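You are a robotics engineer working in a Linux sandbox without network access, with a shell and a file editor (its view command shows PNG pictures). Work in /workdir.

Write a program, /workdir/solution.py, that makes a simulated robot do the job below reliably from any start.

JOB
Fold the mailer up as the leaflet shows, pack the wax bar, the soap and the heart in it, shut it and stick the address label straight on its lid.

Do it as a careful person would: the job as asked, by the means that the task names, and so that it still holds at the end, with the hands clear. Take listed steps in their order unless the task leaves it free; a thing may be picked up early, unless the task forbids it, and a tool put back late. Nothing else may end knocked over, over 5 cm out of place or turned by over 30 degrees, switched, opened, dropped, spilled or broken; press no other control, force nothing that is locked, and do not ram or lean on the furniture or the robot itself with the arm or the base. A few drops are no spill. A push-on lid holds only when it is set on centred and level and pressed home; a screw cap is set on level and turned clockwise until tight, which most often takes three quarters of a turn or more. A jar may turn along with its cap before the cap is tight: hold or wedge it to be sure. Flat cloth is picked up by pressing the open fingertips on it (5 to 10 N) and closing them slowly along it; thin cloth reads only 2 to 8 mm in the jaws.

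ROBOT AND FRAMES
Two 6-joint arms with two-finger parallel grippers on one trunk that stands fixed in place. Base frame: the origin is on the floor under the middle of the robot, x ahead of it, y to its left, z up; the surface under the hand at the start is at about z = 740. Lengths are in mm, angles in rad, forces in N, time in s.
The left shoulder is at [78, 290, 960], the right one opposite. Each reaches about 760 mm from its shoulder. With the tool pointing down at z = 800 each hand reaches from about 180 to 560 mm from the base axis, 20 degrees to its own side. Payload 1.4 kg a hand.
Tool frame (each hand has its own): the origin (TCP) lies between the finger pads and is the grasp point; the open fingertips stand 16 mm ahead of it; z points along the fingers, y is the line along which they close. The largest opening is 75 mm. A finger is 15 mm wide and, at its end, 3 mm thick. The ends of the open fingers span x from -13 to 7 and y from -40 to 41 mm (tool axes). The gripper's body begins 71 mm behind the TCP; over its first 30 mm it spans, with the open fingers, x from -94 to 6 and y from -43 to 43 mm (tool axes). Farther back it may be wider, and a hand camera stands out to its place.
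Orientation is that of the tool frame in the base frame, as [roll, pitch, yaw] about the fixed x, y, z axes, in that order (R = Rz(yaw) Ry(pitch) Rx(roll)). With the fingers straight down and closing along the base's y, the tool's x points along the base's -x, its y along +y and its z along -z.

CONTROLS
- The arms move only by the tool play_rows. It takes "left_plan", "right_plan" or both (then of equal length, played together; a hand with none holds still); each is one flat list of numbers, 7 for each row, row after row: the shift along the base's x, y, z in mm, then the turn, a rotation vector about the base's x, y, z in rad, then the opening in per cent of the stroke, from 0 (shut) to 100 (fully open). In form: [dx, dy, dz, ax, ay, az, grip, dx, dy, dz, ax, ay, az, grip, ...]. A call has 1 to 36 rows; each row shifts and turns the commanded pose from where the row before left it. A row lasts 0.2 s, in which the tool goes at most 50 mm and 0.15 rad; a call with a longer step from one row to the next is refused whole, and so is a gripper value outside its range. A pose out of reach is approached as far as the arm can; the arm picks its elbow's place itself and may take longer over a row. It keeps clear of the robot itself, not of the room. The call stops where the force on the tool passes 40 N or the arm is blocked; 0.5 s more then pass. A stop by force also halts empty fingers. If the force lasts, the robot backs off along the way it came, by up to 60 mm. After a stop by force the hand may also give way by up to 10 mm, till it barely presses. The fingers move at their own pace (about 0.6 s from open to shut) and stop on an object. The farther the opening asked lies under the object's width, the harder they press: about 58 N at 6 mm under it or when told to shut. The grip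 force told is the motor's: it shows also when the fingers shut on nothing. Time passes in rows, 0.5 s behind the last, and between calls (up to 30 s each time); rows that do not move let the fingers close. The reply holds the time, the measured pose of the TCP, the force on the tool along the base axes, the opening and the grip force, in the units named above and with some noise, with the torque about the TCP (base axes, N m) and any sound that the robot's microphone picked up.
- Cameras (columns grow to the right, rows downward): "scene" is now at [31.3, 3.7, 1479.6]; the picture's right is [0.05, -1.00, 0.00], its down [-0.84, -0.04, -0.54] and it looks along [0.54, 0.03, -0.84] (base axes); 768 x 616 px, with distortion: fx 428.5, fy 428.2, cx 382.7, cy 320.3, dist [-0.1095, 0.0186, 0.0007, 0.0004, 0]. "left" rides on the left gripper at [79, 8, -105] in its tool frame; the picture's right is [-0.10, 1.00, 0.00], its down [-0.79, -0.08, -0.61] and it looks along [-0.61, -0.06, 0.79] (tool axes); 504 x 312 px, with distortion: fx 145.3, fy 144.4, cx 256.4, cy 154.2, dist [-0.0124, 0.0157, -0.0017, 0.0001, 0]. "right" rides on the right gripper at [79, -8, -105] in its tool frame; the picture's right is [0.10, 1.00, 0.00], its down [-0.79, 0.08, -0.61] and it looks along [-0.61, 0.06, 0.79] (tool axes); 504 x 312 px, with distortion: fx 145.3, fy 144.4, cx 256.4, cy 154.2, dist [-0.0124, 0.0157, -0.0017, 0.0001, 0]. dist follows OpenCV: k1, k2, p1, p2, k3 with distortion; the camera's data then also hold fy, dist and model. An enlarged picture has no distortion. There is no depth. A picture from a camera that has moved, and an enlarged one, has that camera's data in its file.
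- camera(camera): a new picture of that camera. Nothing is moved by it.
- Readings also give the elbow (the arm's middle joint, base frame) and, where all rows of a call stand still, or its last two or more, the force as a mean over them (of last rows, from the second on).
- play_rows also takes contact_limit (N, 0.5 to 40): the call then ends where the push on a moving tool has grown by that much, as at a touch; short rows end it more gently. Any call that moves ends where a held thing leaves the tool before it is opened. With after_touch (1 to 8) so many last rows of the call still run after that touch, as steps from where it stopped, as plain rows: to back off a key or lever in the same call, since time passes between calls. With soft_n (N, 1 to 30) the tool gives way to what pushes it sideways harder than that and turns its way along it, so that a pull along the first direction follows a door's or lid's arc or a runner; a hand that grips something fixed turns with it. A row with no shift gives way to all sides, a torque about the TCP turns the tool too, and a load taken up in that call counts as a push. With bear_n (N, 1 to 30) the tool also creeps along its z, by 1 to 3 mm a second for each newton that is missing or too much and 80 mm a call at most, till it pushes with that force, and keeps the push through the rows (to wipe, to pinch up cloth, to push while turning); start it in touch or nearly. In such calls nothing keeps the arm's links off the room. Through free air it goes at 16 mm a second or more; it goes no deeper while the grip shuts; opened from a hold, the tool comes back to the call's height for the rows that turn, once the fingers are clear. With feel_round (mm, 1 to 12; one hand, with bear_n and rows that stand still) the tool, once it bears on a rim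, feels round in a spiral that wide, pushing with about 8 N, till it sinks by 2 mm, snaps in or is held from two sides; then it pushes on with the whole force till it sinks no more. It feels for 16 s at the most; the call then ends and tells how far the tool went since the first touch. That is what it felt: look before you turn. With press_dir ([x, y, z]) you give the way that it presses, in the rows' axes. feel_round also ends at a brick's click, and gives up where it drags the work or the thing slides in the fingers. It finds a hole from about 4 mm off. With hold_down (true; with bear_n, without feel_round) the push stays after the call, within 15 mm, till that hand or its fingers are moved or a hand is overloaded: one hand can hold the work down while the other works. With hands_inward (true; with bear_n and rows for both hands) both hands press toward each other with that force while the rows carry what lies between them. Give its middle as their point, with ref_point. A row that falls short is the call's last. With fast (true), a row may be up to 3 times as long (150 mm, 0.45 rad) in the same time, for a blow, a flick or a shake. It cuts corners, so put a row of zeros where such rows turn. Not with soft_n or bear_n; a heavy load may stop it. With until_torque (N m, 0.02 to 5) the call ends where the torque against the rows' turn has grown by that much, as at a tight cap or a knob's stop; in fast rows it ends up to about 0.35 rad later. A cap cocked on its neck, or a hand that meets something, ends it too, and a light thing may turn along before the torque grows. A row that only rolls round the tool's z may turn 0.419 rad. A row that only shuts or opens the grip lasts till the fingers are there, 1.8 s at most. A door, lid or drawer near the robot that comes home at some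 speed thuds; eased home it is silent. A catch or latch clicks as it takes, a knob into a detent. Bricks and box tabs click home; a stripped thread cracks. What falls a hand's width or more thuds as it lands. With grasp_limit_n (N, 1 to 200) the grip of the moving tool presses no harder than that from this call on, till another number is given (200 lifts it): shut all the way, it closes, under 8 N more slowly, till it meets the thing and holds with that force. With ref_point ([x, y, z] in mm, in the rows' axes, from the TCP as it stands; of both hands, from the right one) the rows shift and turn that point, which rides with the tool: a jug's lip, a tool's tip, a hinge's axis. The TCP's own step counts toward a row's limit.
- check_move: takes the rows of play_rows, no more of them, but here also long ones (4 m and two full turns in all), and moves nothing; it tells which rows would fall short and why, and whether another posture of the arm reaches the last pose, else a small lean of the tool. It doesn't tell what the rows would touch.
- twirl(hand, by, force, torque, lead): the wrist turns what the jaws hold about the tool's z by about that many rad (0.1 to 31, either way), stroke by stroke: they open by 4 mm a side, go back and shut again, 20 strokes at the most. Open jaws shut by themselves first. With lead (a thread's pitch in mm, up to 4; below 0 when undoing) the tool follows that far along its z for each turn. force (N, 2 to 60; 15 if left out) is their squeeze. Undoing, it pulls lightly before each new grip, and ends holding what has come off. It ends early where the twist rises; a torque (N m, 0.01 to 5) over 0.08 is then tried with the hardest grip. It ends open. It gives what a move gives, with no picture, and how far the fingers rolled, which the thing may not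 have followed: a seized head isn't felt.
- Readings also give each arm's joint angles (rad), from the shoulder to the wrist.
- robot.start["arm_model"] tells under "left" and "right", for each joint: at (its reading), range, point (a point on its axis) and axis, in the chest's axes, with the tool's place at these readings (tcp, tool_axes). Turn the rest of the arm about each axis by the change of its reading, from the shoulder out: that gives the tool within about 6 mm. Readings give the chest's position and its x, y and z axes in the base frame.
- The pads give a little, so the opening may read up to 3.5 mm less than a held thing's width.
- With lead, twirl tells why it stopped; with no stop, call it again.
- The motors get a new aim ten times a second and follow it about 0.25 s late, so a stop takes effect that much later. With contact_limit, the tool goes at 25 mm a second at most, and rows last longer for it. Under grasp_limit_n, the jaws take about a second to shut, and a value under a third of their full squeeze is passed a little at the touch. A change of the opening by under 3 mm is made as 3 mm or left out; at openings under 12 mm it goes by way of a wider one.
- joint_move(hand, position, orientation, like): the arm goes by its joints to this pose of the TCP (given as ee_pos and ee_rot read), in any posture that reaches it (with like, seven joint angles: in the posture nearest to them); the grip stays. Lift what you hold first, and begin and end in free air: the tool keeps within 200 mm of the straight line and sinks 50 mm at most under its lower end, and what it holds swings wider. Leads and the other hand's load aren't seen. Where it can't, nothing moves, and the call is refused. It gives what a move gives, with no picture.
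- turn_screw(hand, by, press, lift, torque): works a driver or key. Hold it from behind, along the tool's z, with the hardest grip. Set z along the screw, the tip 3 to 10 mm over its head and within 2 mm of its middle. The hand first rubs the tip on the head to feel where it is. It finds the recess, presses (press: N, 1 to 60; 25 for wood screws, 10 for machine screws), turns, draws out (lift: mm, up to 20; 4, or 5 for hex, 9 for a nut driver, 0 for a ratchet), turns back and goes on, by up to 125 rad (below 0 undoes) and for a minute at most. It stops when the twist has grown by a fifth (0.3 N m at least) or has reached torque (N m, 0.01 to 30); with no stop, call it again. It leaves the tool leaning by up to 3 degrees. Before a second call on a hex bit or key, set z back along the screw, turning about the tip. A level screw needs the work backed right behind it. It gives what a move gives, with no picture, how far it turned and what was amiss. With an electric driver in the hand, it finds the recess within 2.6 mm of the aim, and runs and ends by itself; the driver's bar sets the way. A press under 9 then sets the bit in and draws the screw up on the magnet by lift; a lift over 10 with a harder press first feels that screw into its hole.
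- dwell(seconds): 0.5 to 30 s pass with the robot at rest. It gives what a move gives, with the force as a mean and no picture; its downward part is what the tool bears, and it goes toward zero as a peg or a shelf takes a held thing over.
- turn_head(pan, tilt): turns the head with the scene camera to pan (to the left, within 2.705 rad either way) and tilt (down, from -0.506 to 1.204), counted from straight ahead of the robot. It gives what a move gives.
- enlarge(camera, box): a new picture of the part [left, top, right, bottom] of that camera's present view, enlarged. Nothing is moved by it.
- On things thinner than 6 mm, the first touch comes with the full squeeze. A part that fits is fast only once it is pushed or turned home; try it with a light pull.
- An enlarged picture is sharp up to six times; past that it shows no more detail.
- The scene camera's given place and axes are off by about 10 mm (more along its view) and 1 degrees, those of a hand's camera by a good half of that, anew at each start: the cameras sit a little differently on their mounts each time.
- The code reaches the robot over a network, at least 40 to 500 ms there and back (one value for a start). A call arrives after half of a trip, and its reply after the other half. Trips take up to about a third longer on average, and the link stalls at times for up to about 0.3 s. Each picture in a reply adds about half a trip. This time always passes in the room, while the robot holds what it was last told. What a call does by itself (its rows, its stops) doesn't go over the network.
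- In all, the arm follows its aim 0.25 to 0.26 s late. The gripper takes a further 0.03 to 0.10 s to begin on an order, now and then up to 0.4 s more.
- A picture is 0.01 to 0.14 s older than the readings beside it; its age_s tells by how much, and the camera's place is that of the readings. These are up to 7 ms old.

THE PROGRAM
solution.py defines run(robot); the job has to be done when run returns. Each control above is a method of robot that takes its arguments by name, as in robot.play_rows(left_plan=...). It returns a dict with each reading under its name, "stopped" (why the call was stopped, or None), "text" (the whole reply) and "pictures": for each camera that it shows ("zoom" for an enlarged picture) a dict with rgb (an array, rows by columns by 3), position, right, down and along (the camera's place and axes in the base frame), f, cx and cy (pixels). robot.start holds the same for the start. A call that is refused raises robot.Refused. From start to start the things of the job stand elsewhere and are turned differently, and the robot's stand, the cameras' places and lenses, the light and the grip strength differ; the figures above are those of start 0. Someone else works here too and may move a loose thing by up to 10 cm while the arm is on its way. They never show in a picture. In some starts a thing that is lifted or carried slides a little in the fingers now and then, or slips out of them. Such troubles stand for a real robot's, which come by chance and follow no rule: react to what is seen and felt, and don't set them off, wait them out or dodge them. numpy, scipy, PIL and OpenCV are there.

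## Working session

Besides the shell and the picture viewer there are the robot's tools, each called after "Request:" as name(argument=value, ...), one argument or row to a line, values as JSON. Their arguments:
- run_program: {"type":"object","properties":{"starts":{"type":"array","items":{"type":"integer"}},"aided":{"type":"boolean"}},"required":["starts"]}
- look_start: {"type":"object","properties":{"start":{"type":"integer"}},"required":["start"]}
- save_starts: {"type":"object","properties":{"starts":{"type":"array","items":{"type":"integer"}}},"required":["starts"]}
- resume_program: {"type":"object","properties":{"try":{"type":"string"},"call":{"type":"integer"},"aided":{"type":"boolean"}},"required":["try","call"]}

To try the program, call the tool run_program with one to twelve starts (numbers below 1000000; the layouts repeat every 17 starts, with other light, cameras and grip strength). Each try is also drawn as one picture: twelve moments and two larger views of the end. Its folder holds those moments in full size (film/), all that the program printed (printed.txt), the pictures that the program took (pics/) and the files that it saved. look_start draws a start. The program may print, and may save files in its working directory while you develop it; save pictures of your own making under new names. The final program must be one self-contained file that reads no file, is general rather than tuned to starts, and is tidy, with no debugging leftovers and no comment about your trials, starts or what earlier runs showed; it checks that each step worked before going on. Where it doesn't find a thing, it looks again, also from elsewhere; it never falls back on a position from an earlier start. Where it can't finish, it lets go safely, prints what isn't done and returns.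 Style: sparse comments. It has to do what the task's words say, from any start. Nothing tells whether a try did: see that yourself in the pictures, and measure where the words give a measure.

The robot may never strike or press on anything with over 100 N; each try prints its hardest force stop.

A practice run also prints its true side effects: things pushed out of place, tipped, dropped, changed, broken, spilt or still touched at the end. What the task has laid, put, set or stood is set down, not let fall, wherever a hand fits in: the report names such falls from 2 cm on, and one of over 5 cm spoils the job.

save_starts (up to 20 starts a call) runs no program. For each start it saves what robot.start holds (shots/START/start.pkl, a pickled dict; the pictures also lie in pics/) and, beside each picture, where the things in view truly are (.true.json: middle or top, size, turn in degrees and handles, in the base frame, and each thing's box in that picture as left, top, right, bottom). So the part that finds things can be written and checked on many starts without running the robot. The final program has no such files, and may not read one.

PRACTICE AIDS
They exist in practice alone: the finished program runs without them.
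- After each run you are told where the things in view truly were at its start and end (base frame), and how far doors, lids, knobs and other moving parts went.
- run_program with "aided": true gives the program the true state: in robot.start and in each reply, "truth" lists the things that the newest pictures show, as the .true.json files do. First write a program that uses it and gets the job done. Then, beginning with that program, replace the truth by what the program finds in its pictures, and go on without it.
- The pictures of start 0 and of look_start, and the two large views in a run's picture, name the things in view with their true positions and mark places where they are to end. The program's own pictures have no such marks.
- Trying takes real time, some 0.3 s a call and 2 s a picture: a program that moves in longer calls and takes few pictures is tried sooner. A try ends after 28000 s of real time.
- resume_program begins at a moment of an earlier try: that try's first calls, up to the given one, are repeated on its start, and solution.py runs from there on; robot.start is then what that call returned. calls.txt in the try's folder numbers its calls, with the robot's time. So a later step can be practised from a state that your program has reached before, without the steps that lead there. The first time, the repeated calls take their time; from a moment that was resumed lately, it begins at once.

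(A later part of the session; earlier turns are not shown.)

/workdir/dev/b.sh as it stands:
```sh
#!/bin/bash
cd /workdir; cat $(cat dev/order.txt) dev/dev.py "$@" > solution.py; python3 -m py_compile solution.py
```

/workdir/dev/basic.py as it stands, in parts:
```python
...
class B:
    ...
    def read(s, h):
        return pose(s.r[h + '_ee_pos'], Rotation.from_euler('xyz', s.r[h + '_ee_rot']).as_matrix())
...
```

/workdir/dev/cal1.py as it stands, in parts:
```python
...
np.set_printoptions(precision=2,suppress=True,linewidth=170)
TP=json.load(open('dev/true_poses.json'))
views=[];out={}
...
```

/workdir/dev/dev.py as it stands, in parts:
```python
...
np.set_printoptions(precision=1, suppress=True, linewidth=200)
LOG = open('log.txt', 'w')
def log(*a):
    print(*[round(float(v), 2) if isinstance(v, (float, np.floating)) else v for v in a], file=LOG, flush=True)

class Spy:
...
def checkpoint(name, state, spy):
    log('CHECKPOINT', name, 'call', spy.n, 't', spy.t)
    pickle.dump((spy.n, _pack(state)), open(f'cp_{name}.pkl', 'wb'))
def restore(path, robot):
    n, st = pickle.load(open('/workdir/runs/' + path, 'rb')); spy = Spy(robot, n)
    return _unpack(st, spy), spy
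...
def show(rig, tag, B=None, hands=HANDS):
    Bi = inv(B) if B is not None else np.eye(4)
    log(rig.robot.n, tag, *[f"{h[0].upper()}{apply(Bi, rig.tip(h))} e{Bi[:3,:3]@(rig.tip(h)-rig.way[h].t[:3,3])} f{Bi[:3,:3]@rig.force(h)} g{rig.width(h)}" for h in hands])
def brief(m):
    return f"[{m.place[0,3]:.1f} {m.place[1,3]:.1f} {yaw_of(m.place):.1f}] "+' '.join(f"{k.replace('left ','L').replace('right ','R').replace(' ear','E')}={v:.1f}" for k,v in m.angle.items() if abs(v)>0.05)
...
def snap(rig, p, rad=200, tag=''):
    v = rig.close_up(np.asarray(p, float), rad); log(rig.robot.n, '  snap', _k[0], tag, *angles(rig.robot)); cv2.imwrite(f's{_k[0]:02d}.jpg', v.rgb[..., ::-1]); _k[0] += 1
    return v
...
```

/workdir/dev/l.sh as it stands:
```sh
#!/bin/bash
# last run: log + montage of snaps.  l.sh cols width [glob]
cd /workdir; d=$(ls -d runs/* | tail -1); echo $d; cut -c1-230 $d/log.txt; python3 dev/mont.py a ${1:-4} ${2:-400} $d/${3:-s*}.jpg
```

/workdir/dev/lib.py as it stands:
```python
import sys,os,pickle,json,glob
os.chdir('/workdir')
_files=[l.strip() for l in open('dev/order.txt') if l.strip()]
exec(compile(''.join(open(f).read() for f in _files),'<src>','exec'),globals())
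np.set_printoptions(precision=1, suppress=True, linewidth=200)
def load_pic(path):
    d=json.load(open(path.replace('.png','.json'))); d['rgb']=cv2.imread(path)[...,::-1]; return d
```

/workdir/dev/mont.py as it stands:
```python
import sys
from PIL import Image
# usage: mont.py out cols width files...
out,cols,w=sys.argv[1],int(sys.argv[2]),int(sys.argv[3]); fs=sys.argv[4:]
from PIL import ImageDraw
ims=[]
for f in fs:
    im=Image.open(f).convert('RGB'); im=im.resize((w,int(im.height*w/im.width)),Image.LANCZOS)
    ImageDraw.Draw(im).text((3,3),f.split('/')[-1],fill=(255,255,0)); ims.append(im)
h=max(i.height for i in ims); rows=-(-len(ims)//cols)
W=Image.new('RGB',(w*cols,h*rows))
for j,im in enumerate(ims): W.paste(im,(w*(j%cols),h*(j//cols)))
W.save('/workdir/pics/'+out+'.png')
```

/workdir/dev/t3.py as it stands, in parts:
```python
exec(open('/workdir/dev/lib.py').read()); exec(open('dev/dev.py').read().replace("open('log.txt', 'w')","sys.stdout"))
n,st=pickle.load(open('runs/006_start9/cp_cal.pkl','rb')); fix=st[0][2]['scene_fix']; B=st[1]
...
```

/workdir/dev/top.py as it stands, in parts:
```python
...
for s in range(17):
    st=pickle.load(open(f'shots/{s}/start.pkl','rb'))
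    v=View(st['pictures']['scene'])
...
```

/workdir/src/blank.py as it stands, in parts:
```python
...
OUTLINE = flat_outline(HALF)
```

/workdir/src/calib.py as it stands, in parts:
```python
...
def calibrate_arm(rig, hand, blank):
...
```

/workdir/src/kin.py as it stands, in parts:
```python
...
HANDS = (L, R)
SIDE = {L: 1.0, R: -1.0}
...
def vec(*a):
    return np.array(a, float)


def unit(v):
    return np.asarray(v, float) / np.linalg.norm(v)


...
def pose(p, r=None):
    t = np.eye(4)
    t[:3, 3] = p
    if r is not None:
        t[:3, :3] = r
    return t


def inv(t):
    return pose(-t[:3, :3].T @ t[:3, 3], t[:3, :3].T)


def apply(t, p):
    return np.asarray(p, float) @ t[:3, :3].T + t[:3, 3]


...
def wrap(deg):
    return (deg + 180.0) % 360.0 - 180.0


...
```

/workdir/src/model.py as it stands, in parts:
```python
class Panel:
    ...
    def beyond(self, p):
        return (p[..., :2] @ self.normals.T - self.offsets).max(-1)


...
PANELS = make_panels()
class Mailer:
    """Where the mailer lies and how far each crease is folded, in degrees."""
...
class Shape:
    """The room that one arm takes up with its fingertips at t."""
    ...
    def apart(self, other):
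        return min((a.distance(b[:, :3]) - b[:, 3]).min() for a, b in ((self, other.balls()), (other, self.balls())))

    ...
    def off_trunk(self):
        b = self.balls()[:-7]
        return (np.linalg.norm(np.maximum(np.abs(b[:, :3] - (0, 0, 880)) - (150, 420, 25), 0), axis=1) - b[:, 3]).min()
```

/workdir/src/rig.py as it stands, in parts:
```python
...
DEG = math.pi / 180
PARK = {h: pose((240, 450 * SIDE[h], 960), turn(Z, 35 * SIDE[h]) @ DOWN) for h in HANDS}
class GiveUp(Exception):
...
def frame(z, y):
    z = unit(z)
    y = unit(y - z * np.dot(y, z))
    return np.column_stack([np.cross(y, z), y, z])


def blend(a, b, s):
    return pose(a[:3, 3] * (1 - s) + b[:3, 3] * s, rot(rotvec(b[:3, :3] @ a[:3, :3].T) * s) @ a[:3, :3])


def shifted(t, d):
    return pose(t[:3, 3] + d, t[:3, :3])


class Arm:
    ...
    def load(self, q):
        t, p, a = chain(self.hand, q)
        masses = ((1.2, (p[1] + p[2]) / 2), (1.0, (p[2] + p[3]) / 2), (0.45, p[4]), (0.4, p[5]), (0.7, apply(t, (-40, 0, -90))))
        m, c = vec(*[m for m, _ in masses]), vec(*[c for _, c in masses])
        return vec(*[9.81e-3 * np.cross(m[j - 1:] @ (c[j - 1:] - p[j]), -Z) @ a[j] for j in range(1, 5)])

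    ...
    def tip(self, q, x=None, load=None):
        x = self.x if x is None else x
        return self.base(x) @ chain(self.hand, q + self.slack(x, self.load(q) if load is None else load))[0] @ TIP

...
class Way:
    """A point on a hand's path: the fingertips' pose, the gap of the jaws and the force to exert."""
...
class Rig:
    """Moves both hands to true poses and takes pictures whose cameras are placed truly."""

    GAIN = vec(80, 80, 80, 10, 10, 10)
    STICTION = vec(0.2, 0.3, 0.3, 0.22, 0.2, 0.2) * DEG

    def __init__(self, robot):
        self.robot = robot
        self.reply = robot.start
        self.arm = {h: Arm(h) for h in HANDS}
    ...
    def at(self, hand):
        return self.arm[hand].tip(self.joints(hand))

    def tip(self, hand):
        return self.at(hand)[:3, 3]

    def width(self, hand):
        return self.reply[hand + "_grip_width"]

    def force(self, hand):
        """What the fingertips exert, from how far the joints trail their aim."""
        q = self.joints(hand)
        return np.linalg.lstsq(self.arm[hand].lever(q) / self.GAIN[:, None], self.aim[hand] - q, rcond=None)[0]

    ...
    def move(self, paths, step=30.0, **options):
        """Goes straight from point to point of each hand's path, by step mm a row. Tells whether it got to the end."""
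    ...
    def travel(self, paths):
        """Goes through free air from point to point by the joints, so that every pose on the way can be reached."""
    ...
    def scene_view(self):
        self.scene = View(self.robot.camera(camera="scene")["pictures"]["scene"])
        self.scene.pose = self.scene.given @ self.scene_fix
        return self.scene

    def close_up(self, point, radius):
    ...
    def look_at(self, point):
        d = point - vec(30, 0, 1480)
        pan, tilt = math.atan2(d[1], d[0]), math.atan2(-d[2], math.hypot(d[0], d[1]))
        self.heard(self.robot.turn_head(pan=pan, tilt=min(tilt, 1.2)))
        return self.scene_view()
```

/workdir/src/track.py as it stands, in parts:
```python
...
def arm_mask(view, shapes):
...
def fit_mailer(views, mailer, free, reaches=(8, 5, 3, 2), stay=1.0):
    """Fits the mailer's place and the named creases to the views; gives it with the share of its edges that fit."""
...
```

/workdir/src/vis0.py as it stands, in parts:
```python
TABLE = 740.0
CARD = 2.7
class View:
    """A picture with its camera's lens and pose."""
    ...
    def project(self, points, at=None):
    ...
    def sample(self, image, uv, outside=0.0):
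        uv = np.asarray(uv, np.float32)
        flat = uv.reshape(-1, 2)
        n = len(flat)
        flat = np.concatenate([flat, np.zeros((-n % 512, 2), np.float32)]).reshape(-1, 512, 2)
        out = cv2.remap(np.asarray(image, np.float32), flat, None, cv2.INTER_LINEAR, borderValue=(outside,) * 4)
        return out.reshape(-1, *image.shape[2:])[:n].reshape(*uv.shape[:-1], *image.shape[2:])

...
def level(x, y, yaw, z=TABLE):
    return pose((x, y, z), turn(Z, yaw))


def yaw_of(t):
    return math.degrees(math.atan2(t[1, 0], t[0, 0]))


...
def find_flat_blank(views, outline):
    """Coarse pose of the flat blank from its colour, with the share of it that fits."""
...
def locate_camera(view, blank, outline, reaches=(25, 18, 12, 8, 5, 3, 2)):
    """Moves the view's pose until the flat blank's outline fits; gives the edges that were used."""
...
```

View /workdir/pics/a.png

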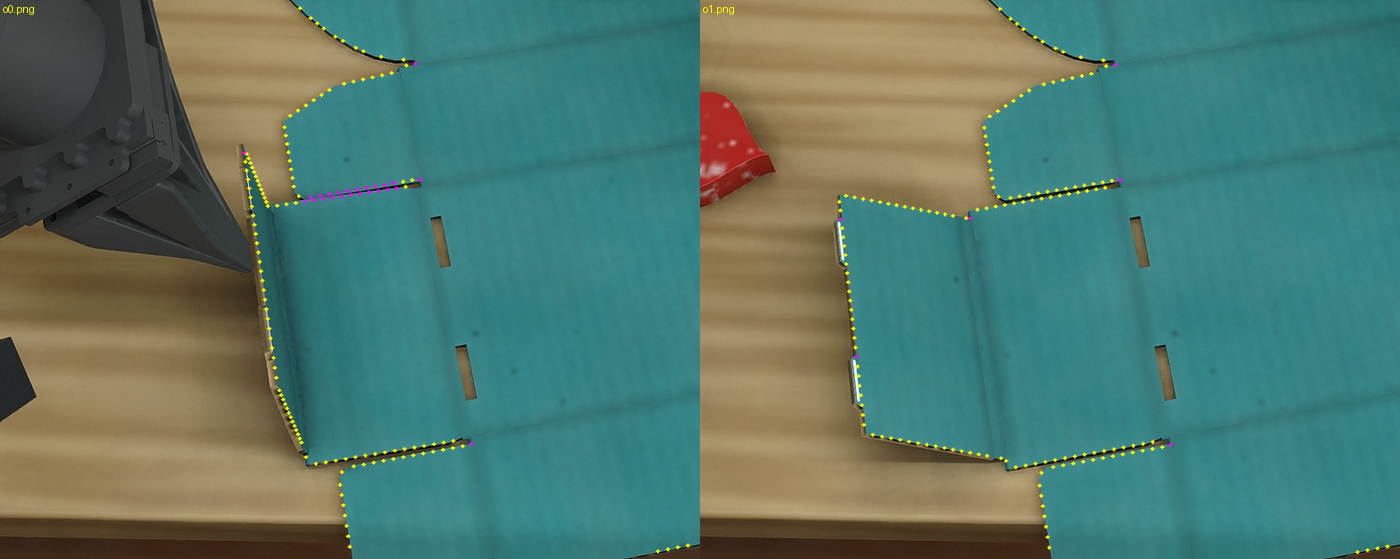

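```bash
cd /workdir && cat > src/slide.py <<'E'


def finger_pose(hand, p):
    """A hand that points down at p, leaning toward its own shoulder as far as its reach asks for."""
    out = vec(p[0] - 60, p[1] - 300 * SIDE[hand], 0)
    lean = np.clip((np.linalg.norm(out) - 380) / 4.5, 0, 40) * DEG
    z = unit(unit(out) * math.tan(lean) - Z - SIDE[hand] * 0.2 * Y)
    return pose(p, frame(z, unit(Y + 0.3 * SIDE[hand] * X)))


def find_table_edge(view):
    """How far ahead the table begins, where the work is done."""
    xs, ys = np.meshgrid(np.arange(120, 420, 2.0), np.arange(-300, 301, 10.0))
    uv = view.project(np.stack([xs, ys, 0 * xs + TABLE], -1))
    wood = ndimage.binary_opening(view.sample(view.wood, uv) > 0.5, np.ones((1, 8)))
    first = np.where(wood.any(1), xs[0, wood.argmax(1)], 999)
    return float(np.percentile(first, 25)) + 10


def between(a, b, s, pivot=(0, 48, 0)):
    """Part of the way from place a to place b, turning about the blank's middle."""
    return blend(a @ pose(pivot), b @ pose(pivot), s) @ inv(pose(pivot))


def choose_fingers(rig, mailer, goal, edge):
    """Two points on the flat blank by which the hands can take it to the goal."""
    grid = np.mgrid[-200:201:20, -100:281:20].reshape(2, -1).T
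    grid = grid[np.min([p.beyond(grid) for p in PANELS.values()], 0) < -12]
    grid = np.column_stack([grid, np.full(len(grid), CARD)])
    places = [between(mailer.place, goal, s) for s in np.linspace(0, 1, 5)]
    tracks = np.stack([apply(t, grid) for t in places], 1)
    usable = {}
    for h in HANDS:
        reach = np.linalg.norm(tracks[..., :2] - (60, 300 * SIDE[h]), axis=-1)
        ok = (tracks[..., 0] > max(edge + 25, 280)) & (reach > 260) & (reach < 560) & (tracks[..., 1] > -215)
        usable[h] = np.flatnonzero(ok.all(1)), np.maximum(reach.max(1) - 430, 0)
    (i, far_i), (j, far_j) = usable[L], usable[R]
    across = (tracks[i, None, :, 1] - tracks[None, j, :, 1]).min(-1)
    span = np.linalg.norm(grid[i, None] - grid[None, j], axis=-1)
    off = np.linalg.norm((grid[i, None] + grid[None, j]) / 2 - (0, 48, CARD), axis=-1)
    cost = np.where(across > 100, np.abs(span - 250) + 0.5 * off + 0.7 * (far_i[i, None] + far_j[None, j]) + np.maximum(160 - across, 0), np.inf)
    for k in np.argsort(cost, None)[:12]:
        a, b = np.unravel_index(k, cost.shape)
        if np.isfinite(cost[a, b]):
            shapes = [[Shape(rig.arm[h], finger_pose(h, p)) for p in tracks[n]] for h, n in ((L, i[a]), (R, j[b]))]
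            if all(min(l.room, r.room) > 0.08 and l.apart(r) > 20 and min(l.off_trunk(), r.off_trunk()) > 10 for l, r in zip(*shapes)):
                return {L: grid[i[a]], R: grid[j[b]]}
    return None


def stroke(rig, mailer, goal, points, press=5.0):
    """Presses on two points of the blank and slides them to where they lie at the goal."""
    def ways(s, up=0.0, down=0.0, drag=0.0):
        out = {}
        for h, p in points.items():
            here, ahead = (apply(between(mailer.place, goal, k), p) for k in (s, s + 0.01))
            out[h] = Way(finger_pose(h, here + up * Z), 0, -down * Z + drag * unit(ahead - here + 1e-6))
        return out

    def run(steps, step):
        return rig.move({h: [w[h] for w in steps] for h in HANDS}, step)

    rig.travel({h: [ways(0, 110)[h], ways(0, 40)[h]] for h in HANDS})
    run([ways(0, 8), ways(0), ways(0, down=press)], 10)
    run([ways(s, down=press, drag=0.4 * press) for s in np.linspace(0, 1, 9)] + [ways(1, down=press)], 14)
    show(rig,'stroke')
    for h in HANDS:
        rig.way[h] = Way(rig.at(h), 0, rig.force(h))
    rig.move({h: [shifted(rig.at(h), 3 * Z), shifted(rig.at(h), 60 * Z)] for h in HANDS}, 20)
    return Mailer(goal, mailer.angle)


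def slide_flat(rig, mailer, goal, edge):
    """Slides the flat blank clear of the things round it, turns it there and brings it to the goal."""
    middle = vec(edge + 205, 20, TABLE)
    for _ in range(12):
        turning = abs(wrap(yaw_of(goal) - yaw_of(mailer.place)))
        if turning < 3 and np.linalg.norm(goal[:3, 3] - mailer.place[:3, 3]) < 10:
            return mailer
        aim = goal
        if turning > 25:
            centred = np.linalg.norm(apply(mailer.place, (0, 48, 0)) - middle) < 30
            aim = pose(middle, (goal if centred else mailer.place)[:3, :3]) @ pose((0, -48, 0))
        for share in (1, 0.75, 0.55, 0.4, 0.3, 0.2):
            there = between(mailer.place, aim, share)
            points = choose_fingers(rig, mailer, there, edge)
            if points:
                break
        else:
            raise GiveUp("the blank lies where the hands can't slide it")
        log('plan',brief(mailer),'->',brief(Mailer(there)),points)
        mailer = stroke(rig, mailer, there, points)
        rig.travel({h: [shifted(rig.at(h), 70 * Z), PARK[h]] for h in HANDS})
        mailer = see_flat(rig)
    raise GiveUp("the blank doesn't follow the hands")


def see_flat(rig):
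    place, share = find_flat_blank([rig.scene_view()], OUTLINE)
    view = rig.close_up(apply(place, (0, 50, 0)), 330)
    return fit_mailer([(view, np.zeros((view.h, view.w), np.float32))], Mailer(place), [], (20, 12, 6, 3, 2))[0]
E
printf 'src/kin.py\nsrc/vis0.py\nsrc/blank.py\nsrc/rig.py\nsrc/model.py\nsrc/track.py\nsrc/calib.py\nsrc/slide.py\n' > dev/order.txt
cat > dev/t4.py <<'E'
exec(open('/workdir/dev/lib.py').read()); exec(open('dev/dev.py').read().replace("open('log.txt', 'w')","sys.stdout"))
TP=json.load(open('dev/true_poses.json'))
class F: pass
for s in range(17):
    r=F(); r.start=pickle.load(open(f'shots/{s}/start.pkl','rb')); rig=Rig(r)
    edge=find_table_edge(View(r.start['pictures']['scene']))
    cur=[None]; n=[]
    def stroke(rig,m,g,p): cur[0]=Mailer(g); n.append(round(yaw_of(g))); return cur[0]
    def see_flat(rig): return cur[0]
    rig.travel=lambda p:None; log=lambda *a:None
    t=time.time()
    try: slide_flat(rig,Mailer(level(*TP[s])),level(400,0,0),edge)
    except GiveUp as e: n.append(str(e))
    print(s,round(edge),np.round(TP[s]),n,round(time.time()-t,1))
E
python3 dev/t4.py
```

```text
Traceback (most recent call last):
  File "/workdir/dev/t4.py", line 12, in <module>
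    try: slide_flat(rig,Mailer(level(*TP[s])),level(400,0,0),edge)
         ~~~~~~~~~~^^^^^^^^^^^^^^^^^^^^^^^^^^^^^^^^^^^^^^^^^^^^^^^
ValueError: operands could not be broadcast together with shapes (70,1,5) (85,1,5) 
```

```bash
cd /workdir && sed -i 's/across = (tracks\[i, None, :, 1\] - tracks\[None, j, :, 1\]).min(-1)/across = (tracks[i][:, None, :, 1] - tracks[j][None, :, :, 1]).min(-1)/; s/grid\[i, None\]/grid[i][:, None]/g; s/grid\[None, j\]/grid[j]/g; s/far_i\[i, None\] + far_j\[None, j\]/far_i[i][:, None] + far_j[j]/' src/slide.py && python3 dev/t4.py
```

```text
0 226 [ 479. -118.  -10.] [0] 0.0
1 294 [442. -37. 147.] [147, 37, 0, 0] 0.1
2 210 [ 341. -151. -111.] [-111, 0, 0] 0.1
3 184 [ 431.  -85. -134.] [-134, -34, 0, 0] 0.1
4 190 [386. -65. -15.] [0] 0.0
5 232 [ 488. -163. -131.] [-131, -33, 0, 0] 0.1
6 212 [ 511. -165.  -28.] [-28, 0, 0] 0.0
7 196 [ 342. -128.  -85.] [-85, 0, 0] 0.0
8 198 [425. 112. 169.] [169, 76, 0, 0] 0.1
9 204 [396. -49. -78.] [-78, 0, 0] 0.0
10 200 [ 456. -146.   42.] [42, 0, 0] 0.0
11 200 [ 442. -164.  -46.] [-46, 0, 0] 0.0
12 204 [ 423.   71. -116.] [-116, -29, 0, 0] 0.2
13 224 [370. -96. -71.] [-71, 0, 0] 0.0
14 192 [ 510. -172.   26.] [26, 0, 0] 0.0
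15 188 [478. -89. -35.] [-35, 0, 0] 0.0
16 216 [ 440. -240.   32.] [32, 0, 0] 0.0
```

```bash
cd /workdir && python3 - <<'E'
s=open('src/slide.py').read()
a=s.index('def find_table_edge'); b=s.index('def between')
s=s[:a]+'''def find_table_edge(view):
    """How far ahead the table begins, where the work is done."""
    xs, ys = np.meshgrid(np.arange(100, 640, 2.0), np.arange(-400, 501, 10.0))
    uv = view.project(np.stack([xs, ys, 0 * xs + TABLE], -1))
    rgb, wood = view.sample(view.rgb, uv), view.sample(view.wood, uv) > 0.5
    r, g, _ = np.median(rgb[wood & (xs > 340)], 0)
    top = wood & (rgb[..., 1] > 0.68 * g) & (rgb[..., 1] > (g / r - 0.07) * rgb[..., 0])
    step = ndimage.correlate1d(top.astype(float), np.repeat([-1.0, 1.0], 10), axis=1)

    def fit(line):
        columns = np.round((line[0] + line[1] * ys[:, 0] - 100) / 2).astype(int)
        return step[np.arange(len(ys)), columns.clip(0)].sum()

    x, slope = max(((x, k) for x in range(130, 380, 3) for k in np.arange(-0.2, 0.21, 0.02)), key=fit)
    return x + 120 * abs(slope)


'''+s[b:]
open('src/slide.py','w').write(s)
E
python3 dev/t4.py
cat > dev/e9.py <<'E'
def run(robot):
    robot=Spy(robot); rig=Rig(robot)
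    rig.travel({h:Way(PARK[h],0) for h in HANDS})
    v=rig.look_at(vec(450,0,740)); edge=find_table_edge(v)
    blank,sc=find_flat_blank([v],OUTLINE)
    v=rig.close_up(apply(blank,(0,60,0)),340); r=locate_camera(v,blank,OUTLINE,(30,20,12,8,5,3,3))
    rig.scene_fix=inv(v.given)@v.pose; rig.scene.pose=v.pose; log(edge,sc,len(r[0]),r[3],brief(Mailer(blank)))
    for h in HANDS:
        e=calibrate_arm(rig,h,blank); log(h,e)
    m=slide_flat(rig,Mailer(blank),level(max(390,edge+140),-10,0),edge); log(brief(m))
    snap(rig,m.place[:3,3],330)
    checkpoint('A',[rig,m,edge],robot)
E
dev/b.sh dev/e9.py
```

```text
0 241 [ 479. -118.  -10.] [0] 0.0
1 282 [442. -37. 147.] [147, 37, 0, 0] 0.1
2 202 [ 341. -151. -111.] [-111, 0, 0] 0.1
3 177 [ 431.  -85. -134.] [-134, -34, 0, 0] 0.1
4 181 [386. -65. -15.] [0] 0.0
5 229 [ 488. -163. -131.] [-131, -33, 0, 0] 0.1
6 232 [ 511. -165.  -28.] [-28, 0, 0] 0.0
7 187 [ 342. -128.  -85.] [-85, 0, 0] 0.0
8 187 [425. 112. 169.] [169, 76, 0, 0] 0.1
9 288 [396. -49. -78.] [-78, 0, 0] 0.0
10 223 [ 456. -146.   42.] [42, 0, 0] 0.0
11 232 [ 442. -164.  -46.] [-46, 0, 0] 0.0
12 288 [ 423.   71. -116.] [-116, 0, 0] 0.0
13 253 [370. -96. -71.] [-71, 0, 0] 0.0
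14 268 [ 510. -172.   26.] [26, 0, 0] 0.0
15 268 [478. -89. -35.] [-35, 0, 0] 0.0
16 210 [ 440. -240.   32.] [32, 0, 0] 0.0
```

Request:
run_program(
  starts=[14],
  aided=true,
)

```text
start 14: the program ran to its end; ended at 210 s after 104 calls; force stops 0; side effects: none; picture: runs/019_start14/film.png
truly, at the start (base frame, mm): mailer middle [510.0, -172.0, 741.0], turned 26.0 degrees; wax bar middle [442.0, 260.0, 748.0], turned -36.0 degrees; mailer inside top [508.0, -168.0, 743.0], turned 26.0 degrees; soap middle [588.0, 295.0, 748.0], turned -150.0 degrees; heart middle [567.0, 209.0, 748.0], turned -13.0 degrees; address label middle [600.0, -397.0, 815.0], turned -56.0 degrees; mailer left front ear middle [441.0, -306.0, 741.0], turned to -0.0 degrees (shut 90.0, open 0.0); mailer left inner wall middle [331.0, -260.0, 741.0], turned to 0.0 degrees (shut 90.0, open 0.0); mailer left wall top middle [362.0, -245.0, 741.0], turned to 0.0 degrees (shut 90.0, open 0.0); mailer left outer wall middle [394.0, -229.0, 741.0], turned to -0.0 degrees (shut 90.0, open 0.0); label feeder middle [635.0, -374.0, 777.0], turned -56.0 degrees; mailer front wall middle [550.0, -253.0, 741.0], turned to 0.0 degrees (shut 90.0, open 0.0); mailer left back ear middle [362.0, -145.0, 741.0], turned to 0.0 degrees (shut 90.0, open 0.0)
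truly, at the end (base frame, mm): mailer middle [433.0, -14.0, 742.0], turned 2.0 degrees; wax bar middle [450.0, 300.0, 748.0], turned 2.0 degrees; mailer inside top [433.0, -10.0, 743.0], turned 2.0 degrees; soap middle [588.0, 295.0, 748.0], turned -150.0 degrees; heart middle [596.0, 223.0, 748.0], turned 4.0 degrees; address label middle [600.0, -397.0, 815.0], turned -56.0 degrees; mailer tuck flap middle [424.0, 250.0, 742.0], turned to 0.1 degrees (shut 90.0, open 0.0); mailer left lid wing middle [317.0, 162.0, 742.0], turned to 0.1 degrees (shut 90.0, open 0.0); mailer lid middle [427.0, 165.0, 741.0], turned to 0.0 degrees (shut 90.0, open 0.0); mailer left front ear middle [315.0, -108.0, 742.0], turned to 0.0 degrees (shut 90.0, open 0.0); label feeder middle [635.0, -374.0, 777.0], turned -56.0 degrees
truly, parts that move: mailer left front ear turns from 90 (shut) to 0 (open) degrees: -0 at the start, -0 to -0 on the way, 0 at the end; mailer left inner wall turns from 90 (shut) to 0 (open) degrees: 0 at the start, 0 to 0 on the way, 0 at the end; mailer left wall top turns from 90 (shut) to 0 (open) degrees: 0 at the start, 0 to 0 on the way, 0 at the end; mailer left outer wall turns from 90 (shut) to 0 (open) degrees: -0 at the start, -0 to -0 on the way, 0 at the end; mailer front wall turns from 90 (shut) to 0 (open) degrees: 0 at the start, 0 to 0 on the way, -0 at the end; mailer left back ear turns from 90 (shut) to 0 (open) degrees: 0 at the start, 0 to 0 on the way, 0 at the end; mailer lid turns from 90 (shut) to 0 (open) degrees: -0 at the start, -0 to -0 on the way, 0 at the end; mailer back wall turns from 90 (shut) to 0 (open) degrees: -0 at the start, -0 to -0 on the way, -0 at the end
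```

```bash
cd /workdir && dev/l.sh 1 500
```

```text
runs/019_start14
268.0 0.87 270 0.19 [496.0 -168.0 27.0] 
left [1.5 0.6 1.7 0.8 1.6 0.8 0.8]
right [0.6 0.6 0.8 0.5 1.1 1.1 0.8 0.5 1. ]
plan [496.0 -168.0 27.0]  -> [494.8 -22.8 27.0]  {'left': array([  0. , 220. ,   2.7]), 'right': array([-60. , -20. ,   2.7])}
43 stroke L[397.9 167.3 741.8] e[ 2.9 -5.9 -0.9] f[-0.3  0.8 -4. ] g0.0 R[450.  -80.7 743.9] e[ -0.4 -12.9   1.2] f[ 0.7  2.9 -7.6] g0.0
plan [493.1 -60.8 25.9]  -> [494.0 -23.2 25.9]  {'left': array([ 40. , 180. ,   2.7]), 'right': array([-80. , -40. ,   2.7])}
50 stroke L[452.1 150.5 742.9] e[ 0.7 -5.7  0.2] f[-0.1  0.8 -4.5] g0.0 R[ 437.5 -103.9  743.5] e[-2.  -9.8  0.8] f[ 0.6  1.9 -6.9] g0.0
plan [494.2 -38.3 25.6]  -> [473.0 -28.0 0.0]  {'left': array([-20. , 160. ,   2.7]), 'right': array([-80. , -80. ,   2.7])}
57 stroke L[442.4 126.9 742.6] e[-10.6  -5.1  -0.1] f[ 1.2  0.6 -5.6] g0.0 R[ 403.1 -113.7  743.1] e[10.1 -5.7  0.4] f[-1.1  0.9 -5.2] g0.0
plan [491.2 -31.1 14.7]  -> [408.0 -10.0 -0.0]  {'left': array([  0. , 160. ,   2.7]), 'right': array([-60. , -80. ,   2.7])}
64 stroke L[413.3 147.1 742.7] e[ 5.3 -2.9 -0. ] f[-0.4  0.3 -4.6] g0.0 R[359.2 -94.2 743.6] e[11.2 -4.2  0.9] f[-1.1  1.3 -5.8] g0.0
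plan [447.1 -17.7 8.9]  -> [408.0 -10.0 -0.0]  {'left': array([ 40. , 160. ,   2.7]), 'right': array([-40. , -80. ,   2.7])}
71 stroke L[450.7 149.6 743.2] e[ 2.7 -0.4  0.5] f[-0.2  0.  -4.9] g0.0 R[379.7 -93.2 743.4] e[11.7 -3.2  0.7] f[-1.3  0.9 -5.2] g0.0
plan [428.4 -14.8 5.9]  -> [408.0 -10.0 0.0]  {'left': array([ 40. , 160. ,   2.7]), 'right': array([-40. , -80. ,   2.7])}
78 stroke L[448.1 149.  742.7] e[ 0.1 -1.   0. ] f[ 0.1  0.1 -5. ] g0.0 R[379.3 -93.7 743.5] e[11.3 -3.7  0.8] f[-1.1  1.  -5.6] g0.0
plan [422.1 -13.7 4.7]  -> [408.0 -10.0 -0.0]  {'left': array([ 40. , 160. ,   2.7]), 'right': array([-40. , -80. ,   2.7])}
85 stroke L[447.8 148.3 743.2] e[-0.2 -1.7  0.5] f[ 0.2  0.  -5.2] g0.0 R[379.7 -92.4 743.4] e[11.7 -2.4  0.7] f[-1.1  0.8 -5.3] g0.0
plan [419.7 -13.1 4.2]  -> [408.0 -10.0 -0.0]  {'left': array([ 40. , 160. ,   2.7]), 'right': array([-40. , -80. ,   2.7])}
92 stroke L[447.5 148.7 742.8] e[-0.5 -1.3  0.1] f[ 0.3 -0.1 -5.3] g0.0 R[379.2 -92.3 743.6] e[11.2 -2.3  0.9] f[-1.1  0.6 -5.4] g0.0
plan [418.8 -12.7 4.0]  -> [408.0 -10.0 -0.0]  {'left': array([ 40. , 160. ,   2.7]), 'right': array([-40. , -80. ,   2.7])}
99 stroke L[448.6 146.8 742.9] e[ 0.6 -3.2  0.2] f[ 0.3 -0.1 -5.1] g0.0 R[376.6 -91.7 743.7] e[ 8.6 -1.7  1. ] f[-0.7  0.6 -5.6] g0.0
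[416.8 -11.7 2.8] 
104   snap 0  {} [([433.0, -14.0, 742.0], 2.0, 0)]
CHECKPOINT A call 104 t 209.4
```

```bash
cd /workdir && cat > dev/e10.py <<'E'
def run(robot):
    (rig,m,edge),robot=restore('019_start14/cp_A.pkl',robot)
    def see():
        v=rig.close_up(apply(m.place,(0,50,0)),330)
        return fit_mailer([(v,arm_mask(v,[Shape(rig.arm[h],rig.at(h)) for h in HANDS]))],m,[],(30,20,12,6,3,2))[0]
    def test(p,N,d,step,gap=0,r=None):
        nonlocal m
        t=finger_pose(L,p)
        if r is not None: t=pose(p,r)
        rig.travel({L:Way(shifted(t,30*Z),gap)}); rig.move({L:[shifted(t,5*Z),t,Way(t,force=-N*Z)]},10)
        for k in (1,2):
            a=rig.tip(L); m0=m
            rig.move({L:Way(shifted(t,d*k),force=-N*Z)},step); f=rig.force(L); m=see()
            log('N',N,'step',step,'gap',gap,'finger',rig.tip(L)-a,'blank',apply(m.place@inv(m0.place),a)-a,'f',f,'mu',np.hypot(*f[:2])/-f[2])
        rig.way[L]=Way(rig.at(L),gap,rig.force(L)); rig.move({L:[rig.at(L),shifted(rig.at(L),30*Z)]},10)
    test(vec(340,330,740),4,vec(0,25,0),8)
    for N,d,step,gap in ((3,-1,8,0),(6,1,8,0),(12,-1,8,0),(6,1,3,0),(6,-1,25,0),(6,1,8,40)):
        test(apply(m.place,(0,40,CARD)),N,vec(0,28*d,0),step,gap)
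E
dev/b.sh dev/e10.py
```

```text
(no output)
```

Request:
resume_program(
  try="runs/019_start14",
  call=104,
  aided=true,
)

```text
start 14: the program ran to its end; ended at 276 s after 49 calls; force stops 0; side effects: none; picture: runs/020_start14/film.png
truly, at the start (base frame, mm): mailer middle [510.0, -172.0, 741.0], turned 26.0 degrees; wax bar middle [442.0, 260.0, 748.0], turned -36.0 degrees; mailer inside top [508.0, -168.0, 743.0], turned 26.0 degrees; soap middle [588.0, 295.0, 748.0], turned -150.0 degrees; heart middle [567.0, 209.0, 748.0], turned -13.0 degrees; address label middle [600.0, -397.0, 815.0], turned -56.0 degrees; mailer left front ear middle [441.0, -306.0, 741.0], turned to -0.0 degrees (shut 90.0, open 0.0); mailer left inner wall middle [331.0, -260.0, 741.0], turned to 0.0 degrees (shut 90.0, open 0.0); mailer left wall top middle [362.0, -245.0, 741.0], turned to 0.0 degrees (shut 90.0, open 0.0); mailer left outer wall middle [394.0, -229.0, 741.0], turned to -0.0 degrees (shut 90.0, open 0.0); label feeder middle [635.0, -374.0, 777.0], turned -56.0 degrees; mailer front wall middle [550.0, -253.0, 741.0], turned to 0.0 degrees (shut 90.0, open 0.0); mailer left back ear middle [362.0, -145.0, 741.0], turned to 0.0 degrees (shut 90.0, open 0.0)
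truly, at the end (base frame, mm): mailer middle [437.0, 16.0, 742.0], turned 1.0 degrees; wax bar middle [451.0, 330.0, 748.0], turned 1.0 degrees; mailer inside top [437.0, 20.0, 743.0], turned 1.0 degrees; soap middle [588.0, 295.0, 748.0], turned -150.0 degrees; heart middle [598.0, 225.0, 748.0], turned 0.0 degrees; address label middle [600.0, -397.0, 815.0], turned -56.0 degrees; mailer back wall middle [435.0, 107.0, 741.0], turned to -0.0 degrees (shut 90.0, open 0.0); mailer lid middle [433.0, 196.0, 742.0], turned to 0.0 degrees (shut 90.0, open 0.0); mailer left back ear middle [314.0, 103.0, 742.0], turned to 0.0 degrees (shut 90.0, open 0.0); mailer right back ear middle [556.0, 108.0, 742.0], turned to 0.0 degrees (shut 90.0, open 0.0); mailer left outer wall middle [307.0, 13.0, 742.0], turned to -0.0 degrees (shut 90.0, open 0.0); mailer right outer wall middle [567.0, 19.0, 742.0], turned to 0.0 degrees (shut 90.0, open 0.0); mailer front wall middle [439.0, -74.0, 742.0], turned to 0.0 degrees (shut 90.0, open 0.0); mailer left lid wing middle [323.0, 194.0, 742.0], turned to 0.1 degrees (shut 90.0, open 0.0); mailer right lid wing middle [544.0, 199.0, 742.0], turned to 0.1 degrees (shut 90.0, open 0.0); mailer left wall top middle [272.0, 13.0, 742.0], turned to 0.0 degrees (shut 90.0, open 0.0)
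truly, parts that move: mailer left front ear turns from 90 (shut) to 0 (open) degrees: -0 at the start, -0 to -0 on the way, 0 at the end; mailer left inner wall turns from 90 (shut) to 0 (open) degrees: 0 at the start, 0 to 0 on the way, -0 at the end; mailer left wall top turns from 90 (shut) to 0 (open) degrees: 0 at the start, 0 to 0 on the way, 0 at the end; mailer left outer wall turns from 90 (shut) to 0 (open) degrees: -0 at the start, -0 to -0 on the way, -0 at the end; mailer front wall turns from 90 (shut) to 0 (open) degrees: 0 at the start, 0 to 0 on the way, 0 at the end; mailer left back ear turns from 90 (shut) to 0 (open) degrees: 0 at the start, 0 to 0 on the way, 0 at the end; mailer lid turns from 90 (shut) to 0 (open) degrees: -0 at the start, -0 to -0 on the way, 0 at the end; mailer back wall turns from 90 (shut) to 0 (open) degrees: -0 at the start, -0 to -0 on the way, -0 at the end
```

```bash
cd /workdir && cat $(ls -d runs/* | tail -1)/log.txt
```

```text
N 4 step 8 gap 0 finger [ 0.1 12.1  0.5] blank [0.  0.1 0. ] f [-0.2  2.4 -3.1] mu 0.78
N 4 step 8 gap 0 finger [-0.1 22.8  0.2] blank [-0. -0.  0.] f [-0.4  3.  -3.3] mu 0.91
N 3 step 8 gap 0 finger [  0.  -16.8   0.3] blank [ 1.  -9.6  0. ] f [ 0.5 -2.7 -5.2] mu 0.53
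N 3 step 8 gap 0 finger [  2.3 -27.7   0.1] blank [  1.6 -18.4   0. ] f [ 0.4 -2.7 -5.1] mu 0.53
N 6 step 8 gap 0 finger [ 0.4 15.2  0.8] blank [-0.3  9.6  0. ] f [ 0.   2.4 -4.3] mu 0.56
N 6 step 8 gap 0 finger [-0.5 29.1 -0. ] blank [-0.9 19.9  0. ] f [-0.1  2.4 -4.3] mu 0.55
N 12 step 8 gap 0 finger [-0.8 -2.8  0.1] blank [ 0.  -0.2  0. ] f [  0.6  -4.4 -16. ] mu 0.28
N 12 step 8 gap 0 finger [-0.5 -2.  -0.6] blank [ 0.1 -0.2  0. ] f [  0.3  -7.7 -18.6] mu 0.42
N 6 step 3 gap 0 finger [ 0.7 14.5  0.6] blank [-0.1  6.9  0. ] f [-0.2  2.2 -4.3] mu 0.51
N 6 step 3 gap 0 finger [ 0.  28.1 -0.4] blank [-0.9 19.7  0. ] f [-0.1  2.2 -4.2] mu 0.53
N 6 step 25 gap 0 finger [-0.6 -7.6 -0.1] blank [ 0.  -3.2  0. ] f [ 0.1 -3.8 -8.7] mu 0.44
N 6 step 25 gap 0 finger [  0.5 -24.2   0. ] blank [  0.7 -17.9   0. ] f [ 0.1 -4.7 -9.2] mu 0.51
N 6 step 8 gap 40 finger [ 2.1 10.4  1.8] blank [0.9 4.6 0. ] f [ 0.2  2.6 -5.9] mu 0.45
N 6 step 8 gap 40 finger [ 2.5 25.3  0.3] blank [ 1.8 18.6  0. ] f [-0.   3.1 -5.5] mu 0.57
```

```bash
cd /workdir
python3 - <<'E'
s=open('src/slide.py').read()
a=s.index('def choose_fingers'); 
s=s[:a]+'''FOLLOW = 0.7


def off_card(points):
    return np.min([p.beyond(points) for p in PANELS.values()], 0)


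def choose_fingers(rig, mailer, goal, edge):
    """Two points on the flat blank by which the hands can take it to the goal, though they slip on it."""
    grid = np.mgrid[-210:211:15, -105:286:15].reshape(2, -1).T
    grid = np.column_stack([grid, np.full(len(grid), CARD)])
    shares = np.linspace(0, 1, 5)
    tracks = np.stack([apply(between(mailer.place, goal, s / FOLLOW), grid) for s in shares], 1)
    slips = np.stack([apply(inv(between(mailer.place, goal, s)), tracks[:, k]) for k, s in enumerate(shares)], 1)
    on_card = np.max([off_card(slips + d) for d in 10 * vec(X, Y, -X, -Y)], (0, 2)) < 2
    usable = {}
    for h in HANDS:
        reach = np.linalg.norm(tracks[..., :2] - (60, 300 * SIDE[h]), axis=-1)
        ok = (tracks[..., 0] > max(edge + 25, 270)) & (reach > 250) & (reach < 560) & (tracks[..., 1] > -215)
        usable[h] = np.flatnonzero(ok.all(1) & on_card), np.maximum(reach.max(1) - 430, 0)
    (i, far_i), (j, far_j) = usable[L], usable[R]
    across = (tracks[i][:, None, :, 1] - tracks[j][:, :, 1]).min(-1)
    span = np.linalg.norm(grid[i][:, None] - grid[j], axis=-1)
    off = np.linalg.norm((grid[i][:, None] + grid[j]) / 2 - (0, 48, CARD), axis=-1)
    cost = np.abs(span - 320) + 0.5 * off + 0.7 * (far_i[i][:, None] + far_j[j]) + np.maximum(160 - across, 0)
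    cost[(across < 100) | (span < 220)] = np.inf
    for k in np.argsort(cost, None)[:12]:
        a, b = np.unravel_index(k, cost.shape)
        if np.isfinite(cost[a, b]):
            shapes = [[Shape(rig.arm[h], finger_pose(h, p)) for p in tracks[n]] for h, n in ((L, i[a]), (R, j[b]))]
            if all(min(l.room, r.room) > 0.08 and l.apart(r) > 20 and min(l.off_trunk(), r.off_trunk()) > 10 for l, r in zip(*shapes)):
                return {L: grid[i[a]], R: grid[j[b]]}
    return None


def stroke(rig, mailer, goal, points, press=4.0):
    """Presses on two points of the blank and slides it toward the goal."""
    def ways(s, up=0.0, down=0.0, drag=0.0):
        out = {}
        for h, p in points.items():
            here, ahead = (apply(between(mailer.place, goal, k / FOLLOW), p) for k in (s, s + 0.01))
            out[h] = Way(finger_pose(h, here + up * Z), 0, -down * Z + drag * unit(ahead - here + 1e-6))
        return out

    def paths(steps):
        return {h: [w[h] for w in steps] for h in HANDS}

    rig.travel(paths([ways(0, 90), ways(0, 30)]))
    rig.move(paths([ways(0, 8), ways(0), ways(0, down=press)] + [ways(s, 0, press, 0.5 * press) for s in np.linspace(0, 1, 7)]), 16)
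    show(rig,'stroke')
    let_up(rig, HANDS, 90)


def let_up(rig, hands, height):
    """Takes the push off where the hands have got to, and lifts them."""
    for h in hands:
        rig.way[h] = Way(rig.at(h), rig.way[h].gap, rig.force(h))
    rig.move({h: [rig.at(h), shifted(rig.at(h), 10 * Z), shifted(rig.at(h), height * Z)] for h in hands})


def slide_flat(rig, mailer, goal, edge):
    """Slides the flat blank clear of the things round it, turns it there and brings it to the goal."""
    middle = vec(edge + 205, 20, TABLE)
    for _ in range(16):
        turning = abs(wrap(yaw_of(goal) - yaw_of(mailer.place)))
        if turning < 4 and np.linalg.norm(goal[:3, 3] - mailer.place[:3, 3]) < 12:
            return mailer
        aim = goal
        if turning > 25:
            centred = np.linalg.norm(apply(mailer.place, (0, 48, 0)) - middle) < 35
            aim = pose(middle, (goal if centred else mailer.place)[:3, :3]) @ pose((0, -48, 0))
        for share in 0.8 ** np.arange(10):
            there = between(mailer.place, aim, share)
            points = choose_fingers(rig, mailer, there, edge)
            if points:
                break
        else:
            raise GiveUp("the blank lies where the hands can't slide it")
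        log('plan',brief(mailer),'->',brief(Mailer(there)),points[L][:2],points[R][:2])
        stroke(rig, mailer, there, points)
        mailer = see_flat(rig)
    raise GiveUp("the blank doesn't follow the hands")


def shapes_now(rig):
    return [Shape(rig.arm[h], rig.at(h), rig.width(h)) for h in HANDS]


def see_flat(rig):
    place, share = find_flat_blank([rig.scene_view()], OUTLINE)
    view = rig.close_up(apply(place, (0, 50, 0)), 330)
    return fit_mailer([(view, arm_mask(view, shapes_now(rig)))], Mailer(place), [], (20, 12, 6, 3, 2))[0]
'''
open('src/slide.py','w').write(s)
E
python3 dev/t4.py; dev/b.sh dev/e9.py
```

```text
0 241 [ 479. -118.  -10.] [0] 0.0
1 282 [442. -37. 147.] [147, 72, 0, 0] 0.1
2 202 [ 341. -151. -111.] [-111, -111, -40, 0, 0] 0.3
3 177 [ 431.  -85. -134.] [-134, -66, 0, 0] 0.2
4 181 [386. -65. -15.] [0] 0.0
5 229 [ 488. -163. -131.] [-131, -131, -64, 0, 0] 0.3
6 232 [ 511. -165.  -28.] [-28, 0, 0] 0.1
7 187 [ 342. -128.  -85.] [-85, 0, 0] 0.1
8 187 [425. 112. 169.] [169, 100, 20, 0] 0.3
9 288 [396. -49. -78.] [-78, 0, 0] 0.1
10 223 [ 456. -146.   42.] [42, 0, 0] 0.1
11 232 [ 442. -164.  -46.] [-46, 0, 0] 0.1
12 288 [ 423.   71. -116.] [-116, -42, 0, 0] 0.1
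13 253 [370. -96. -71.] [-71, 0, 0] 0.1
14 268 [ 510. -172.   26.] [26, 0, 0] 0.1
15 268 [478. -89. -35.] [-35, 0, 0] 0.1
16 210 [ 440. -240.   32.] [32, 32, 0, 0] 0.1
```

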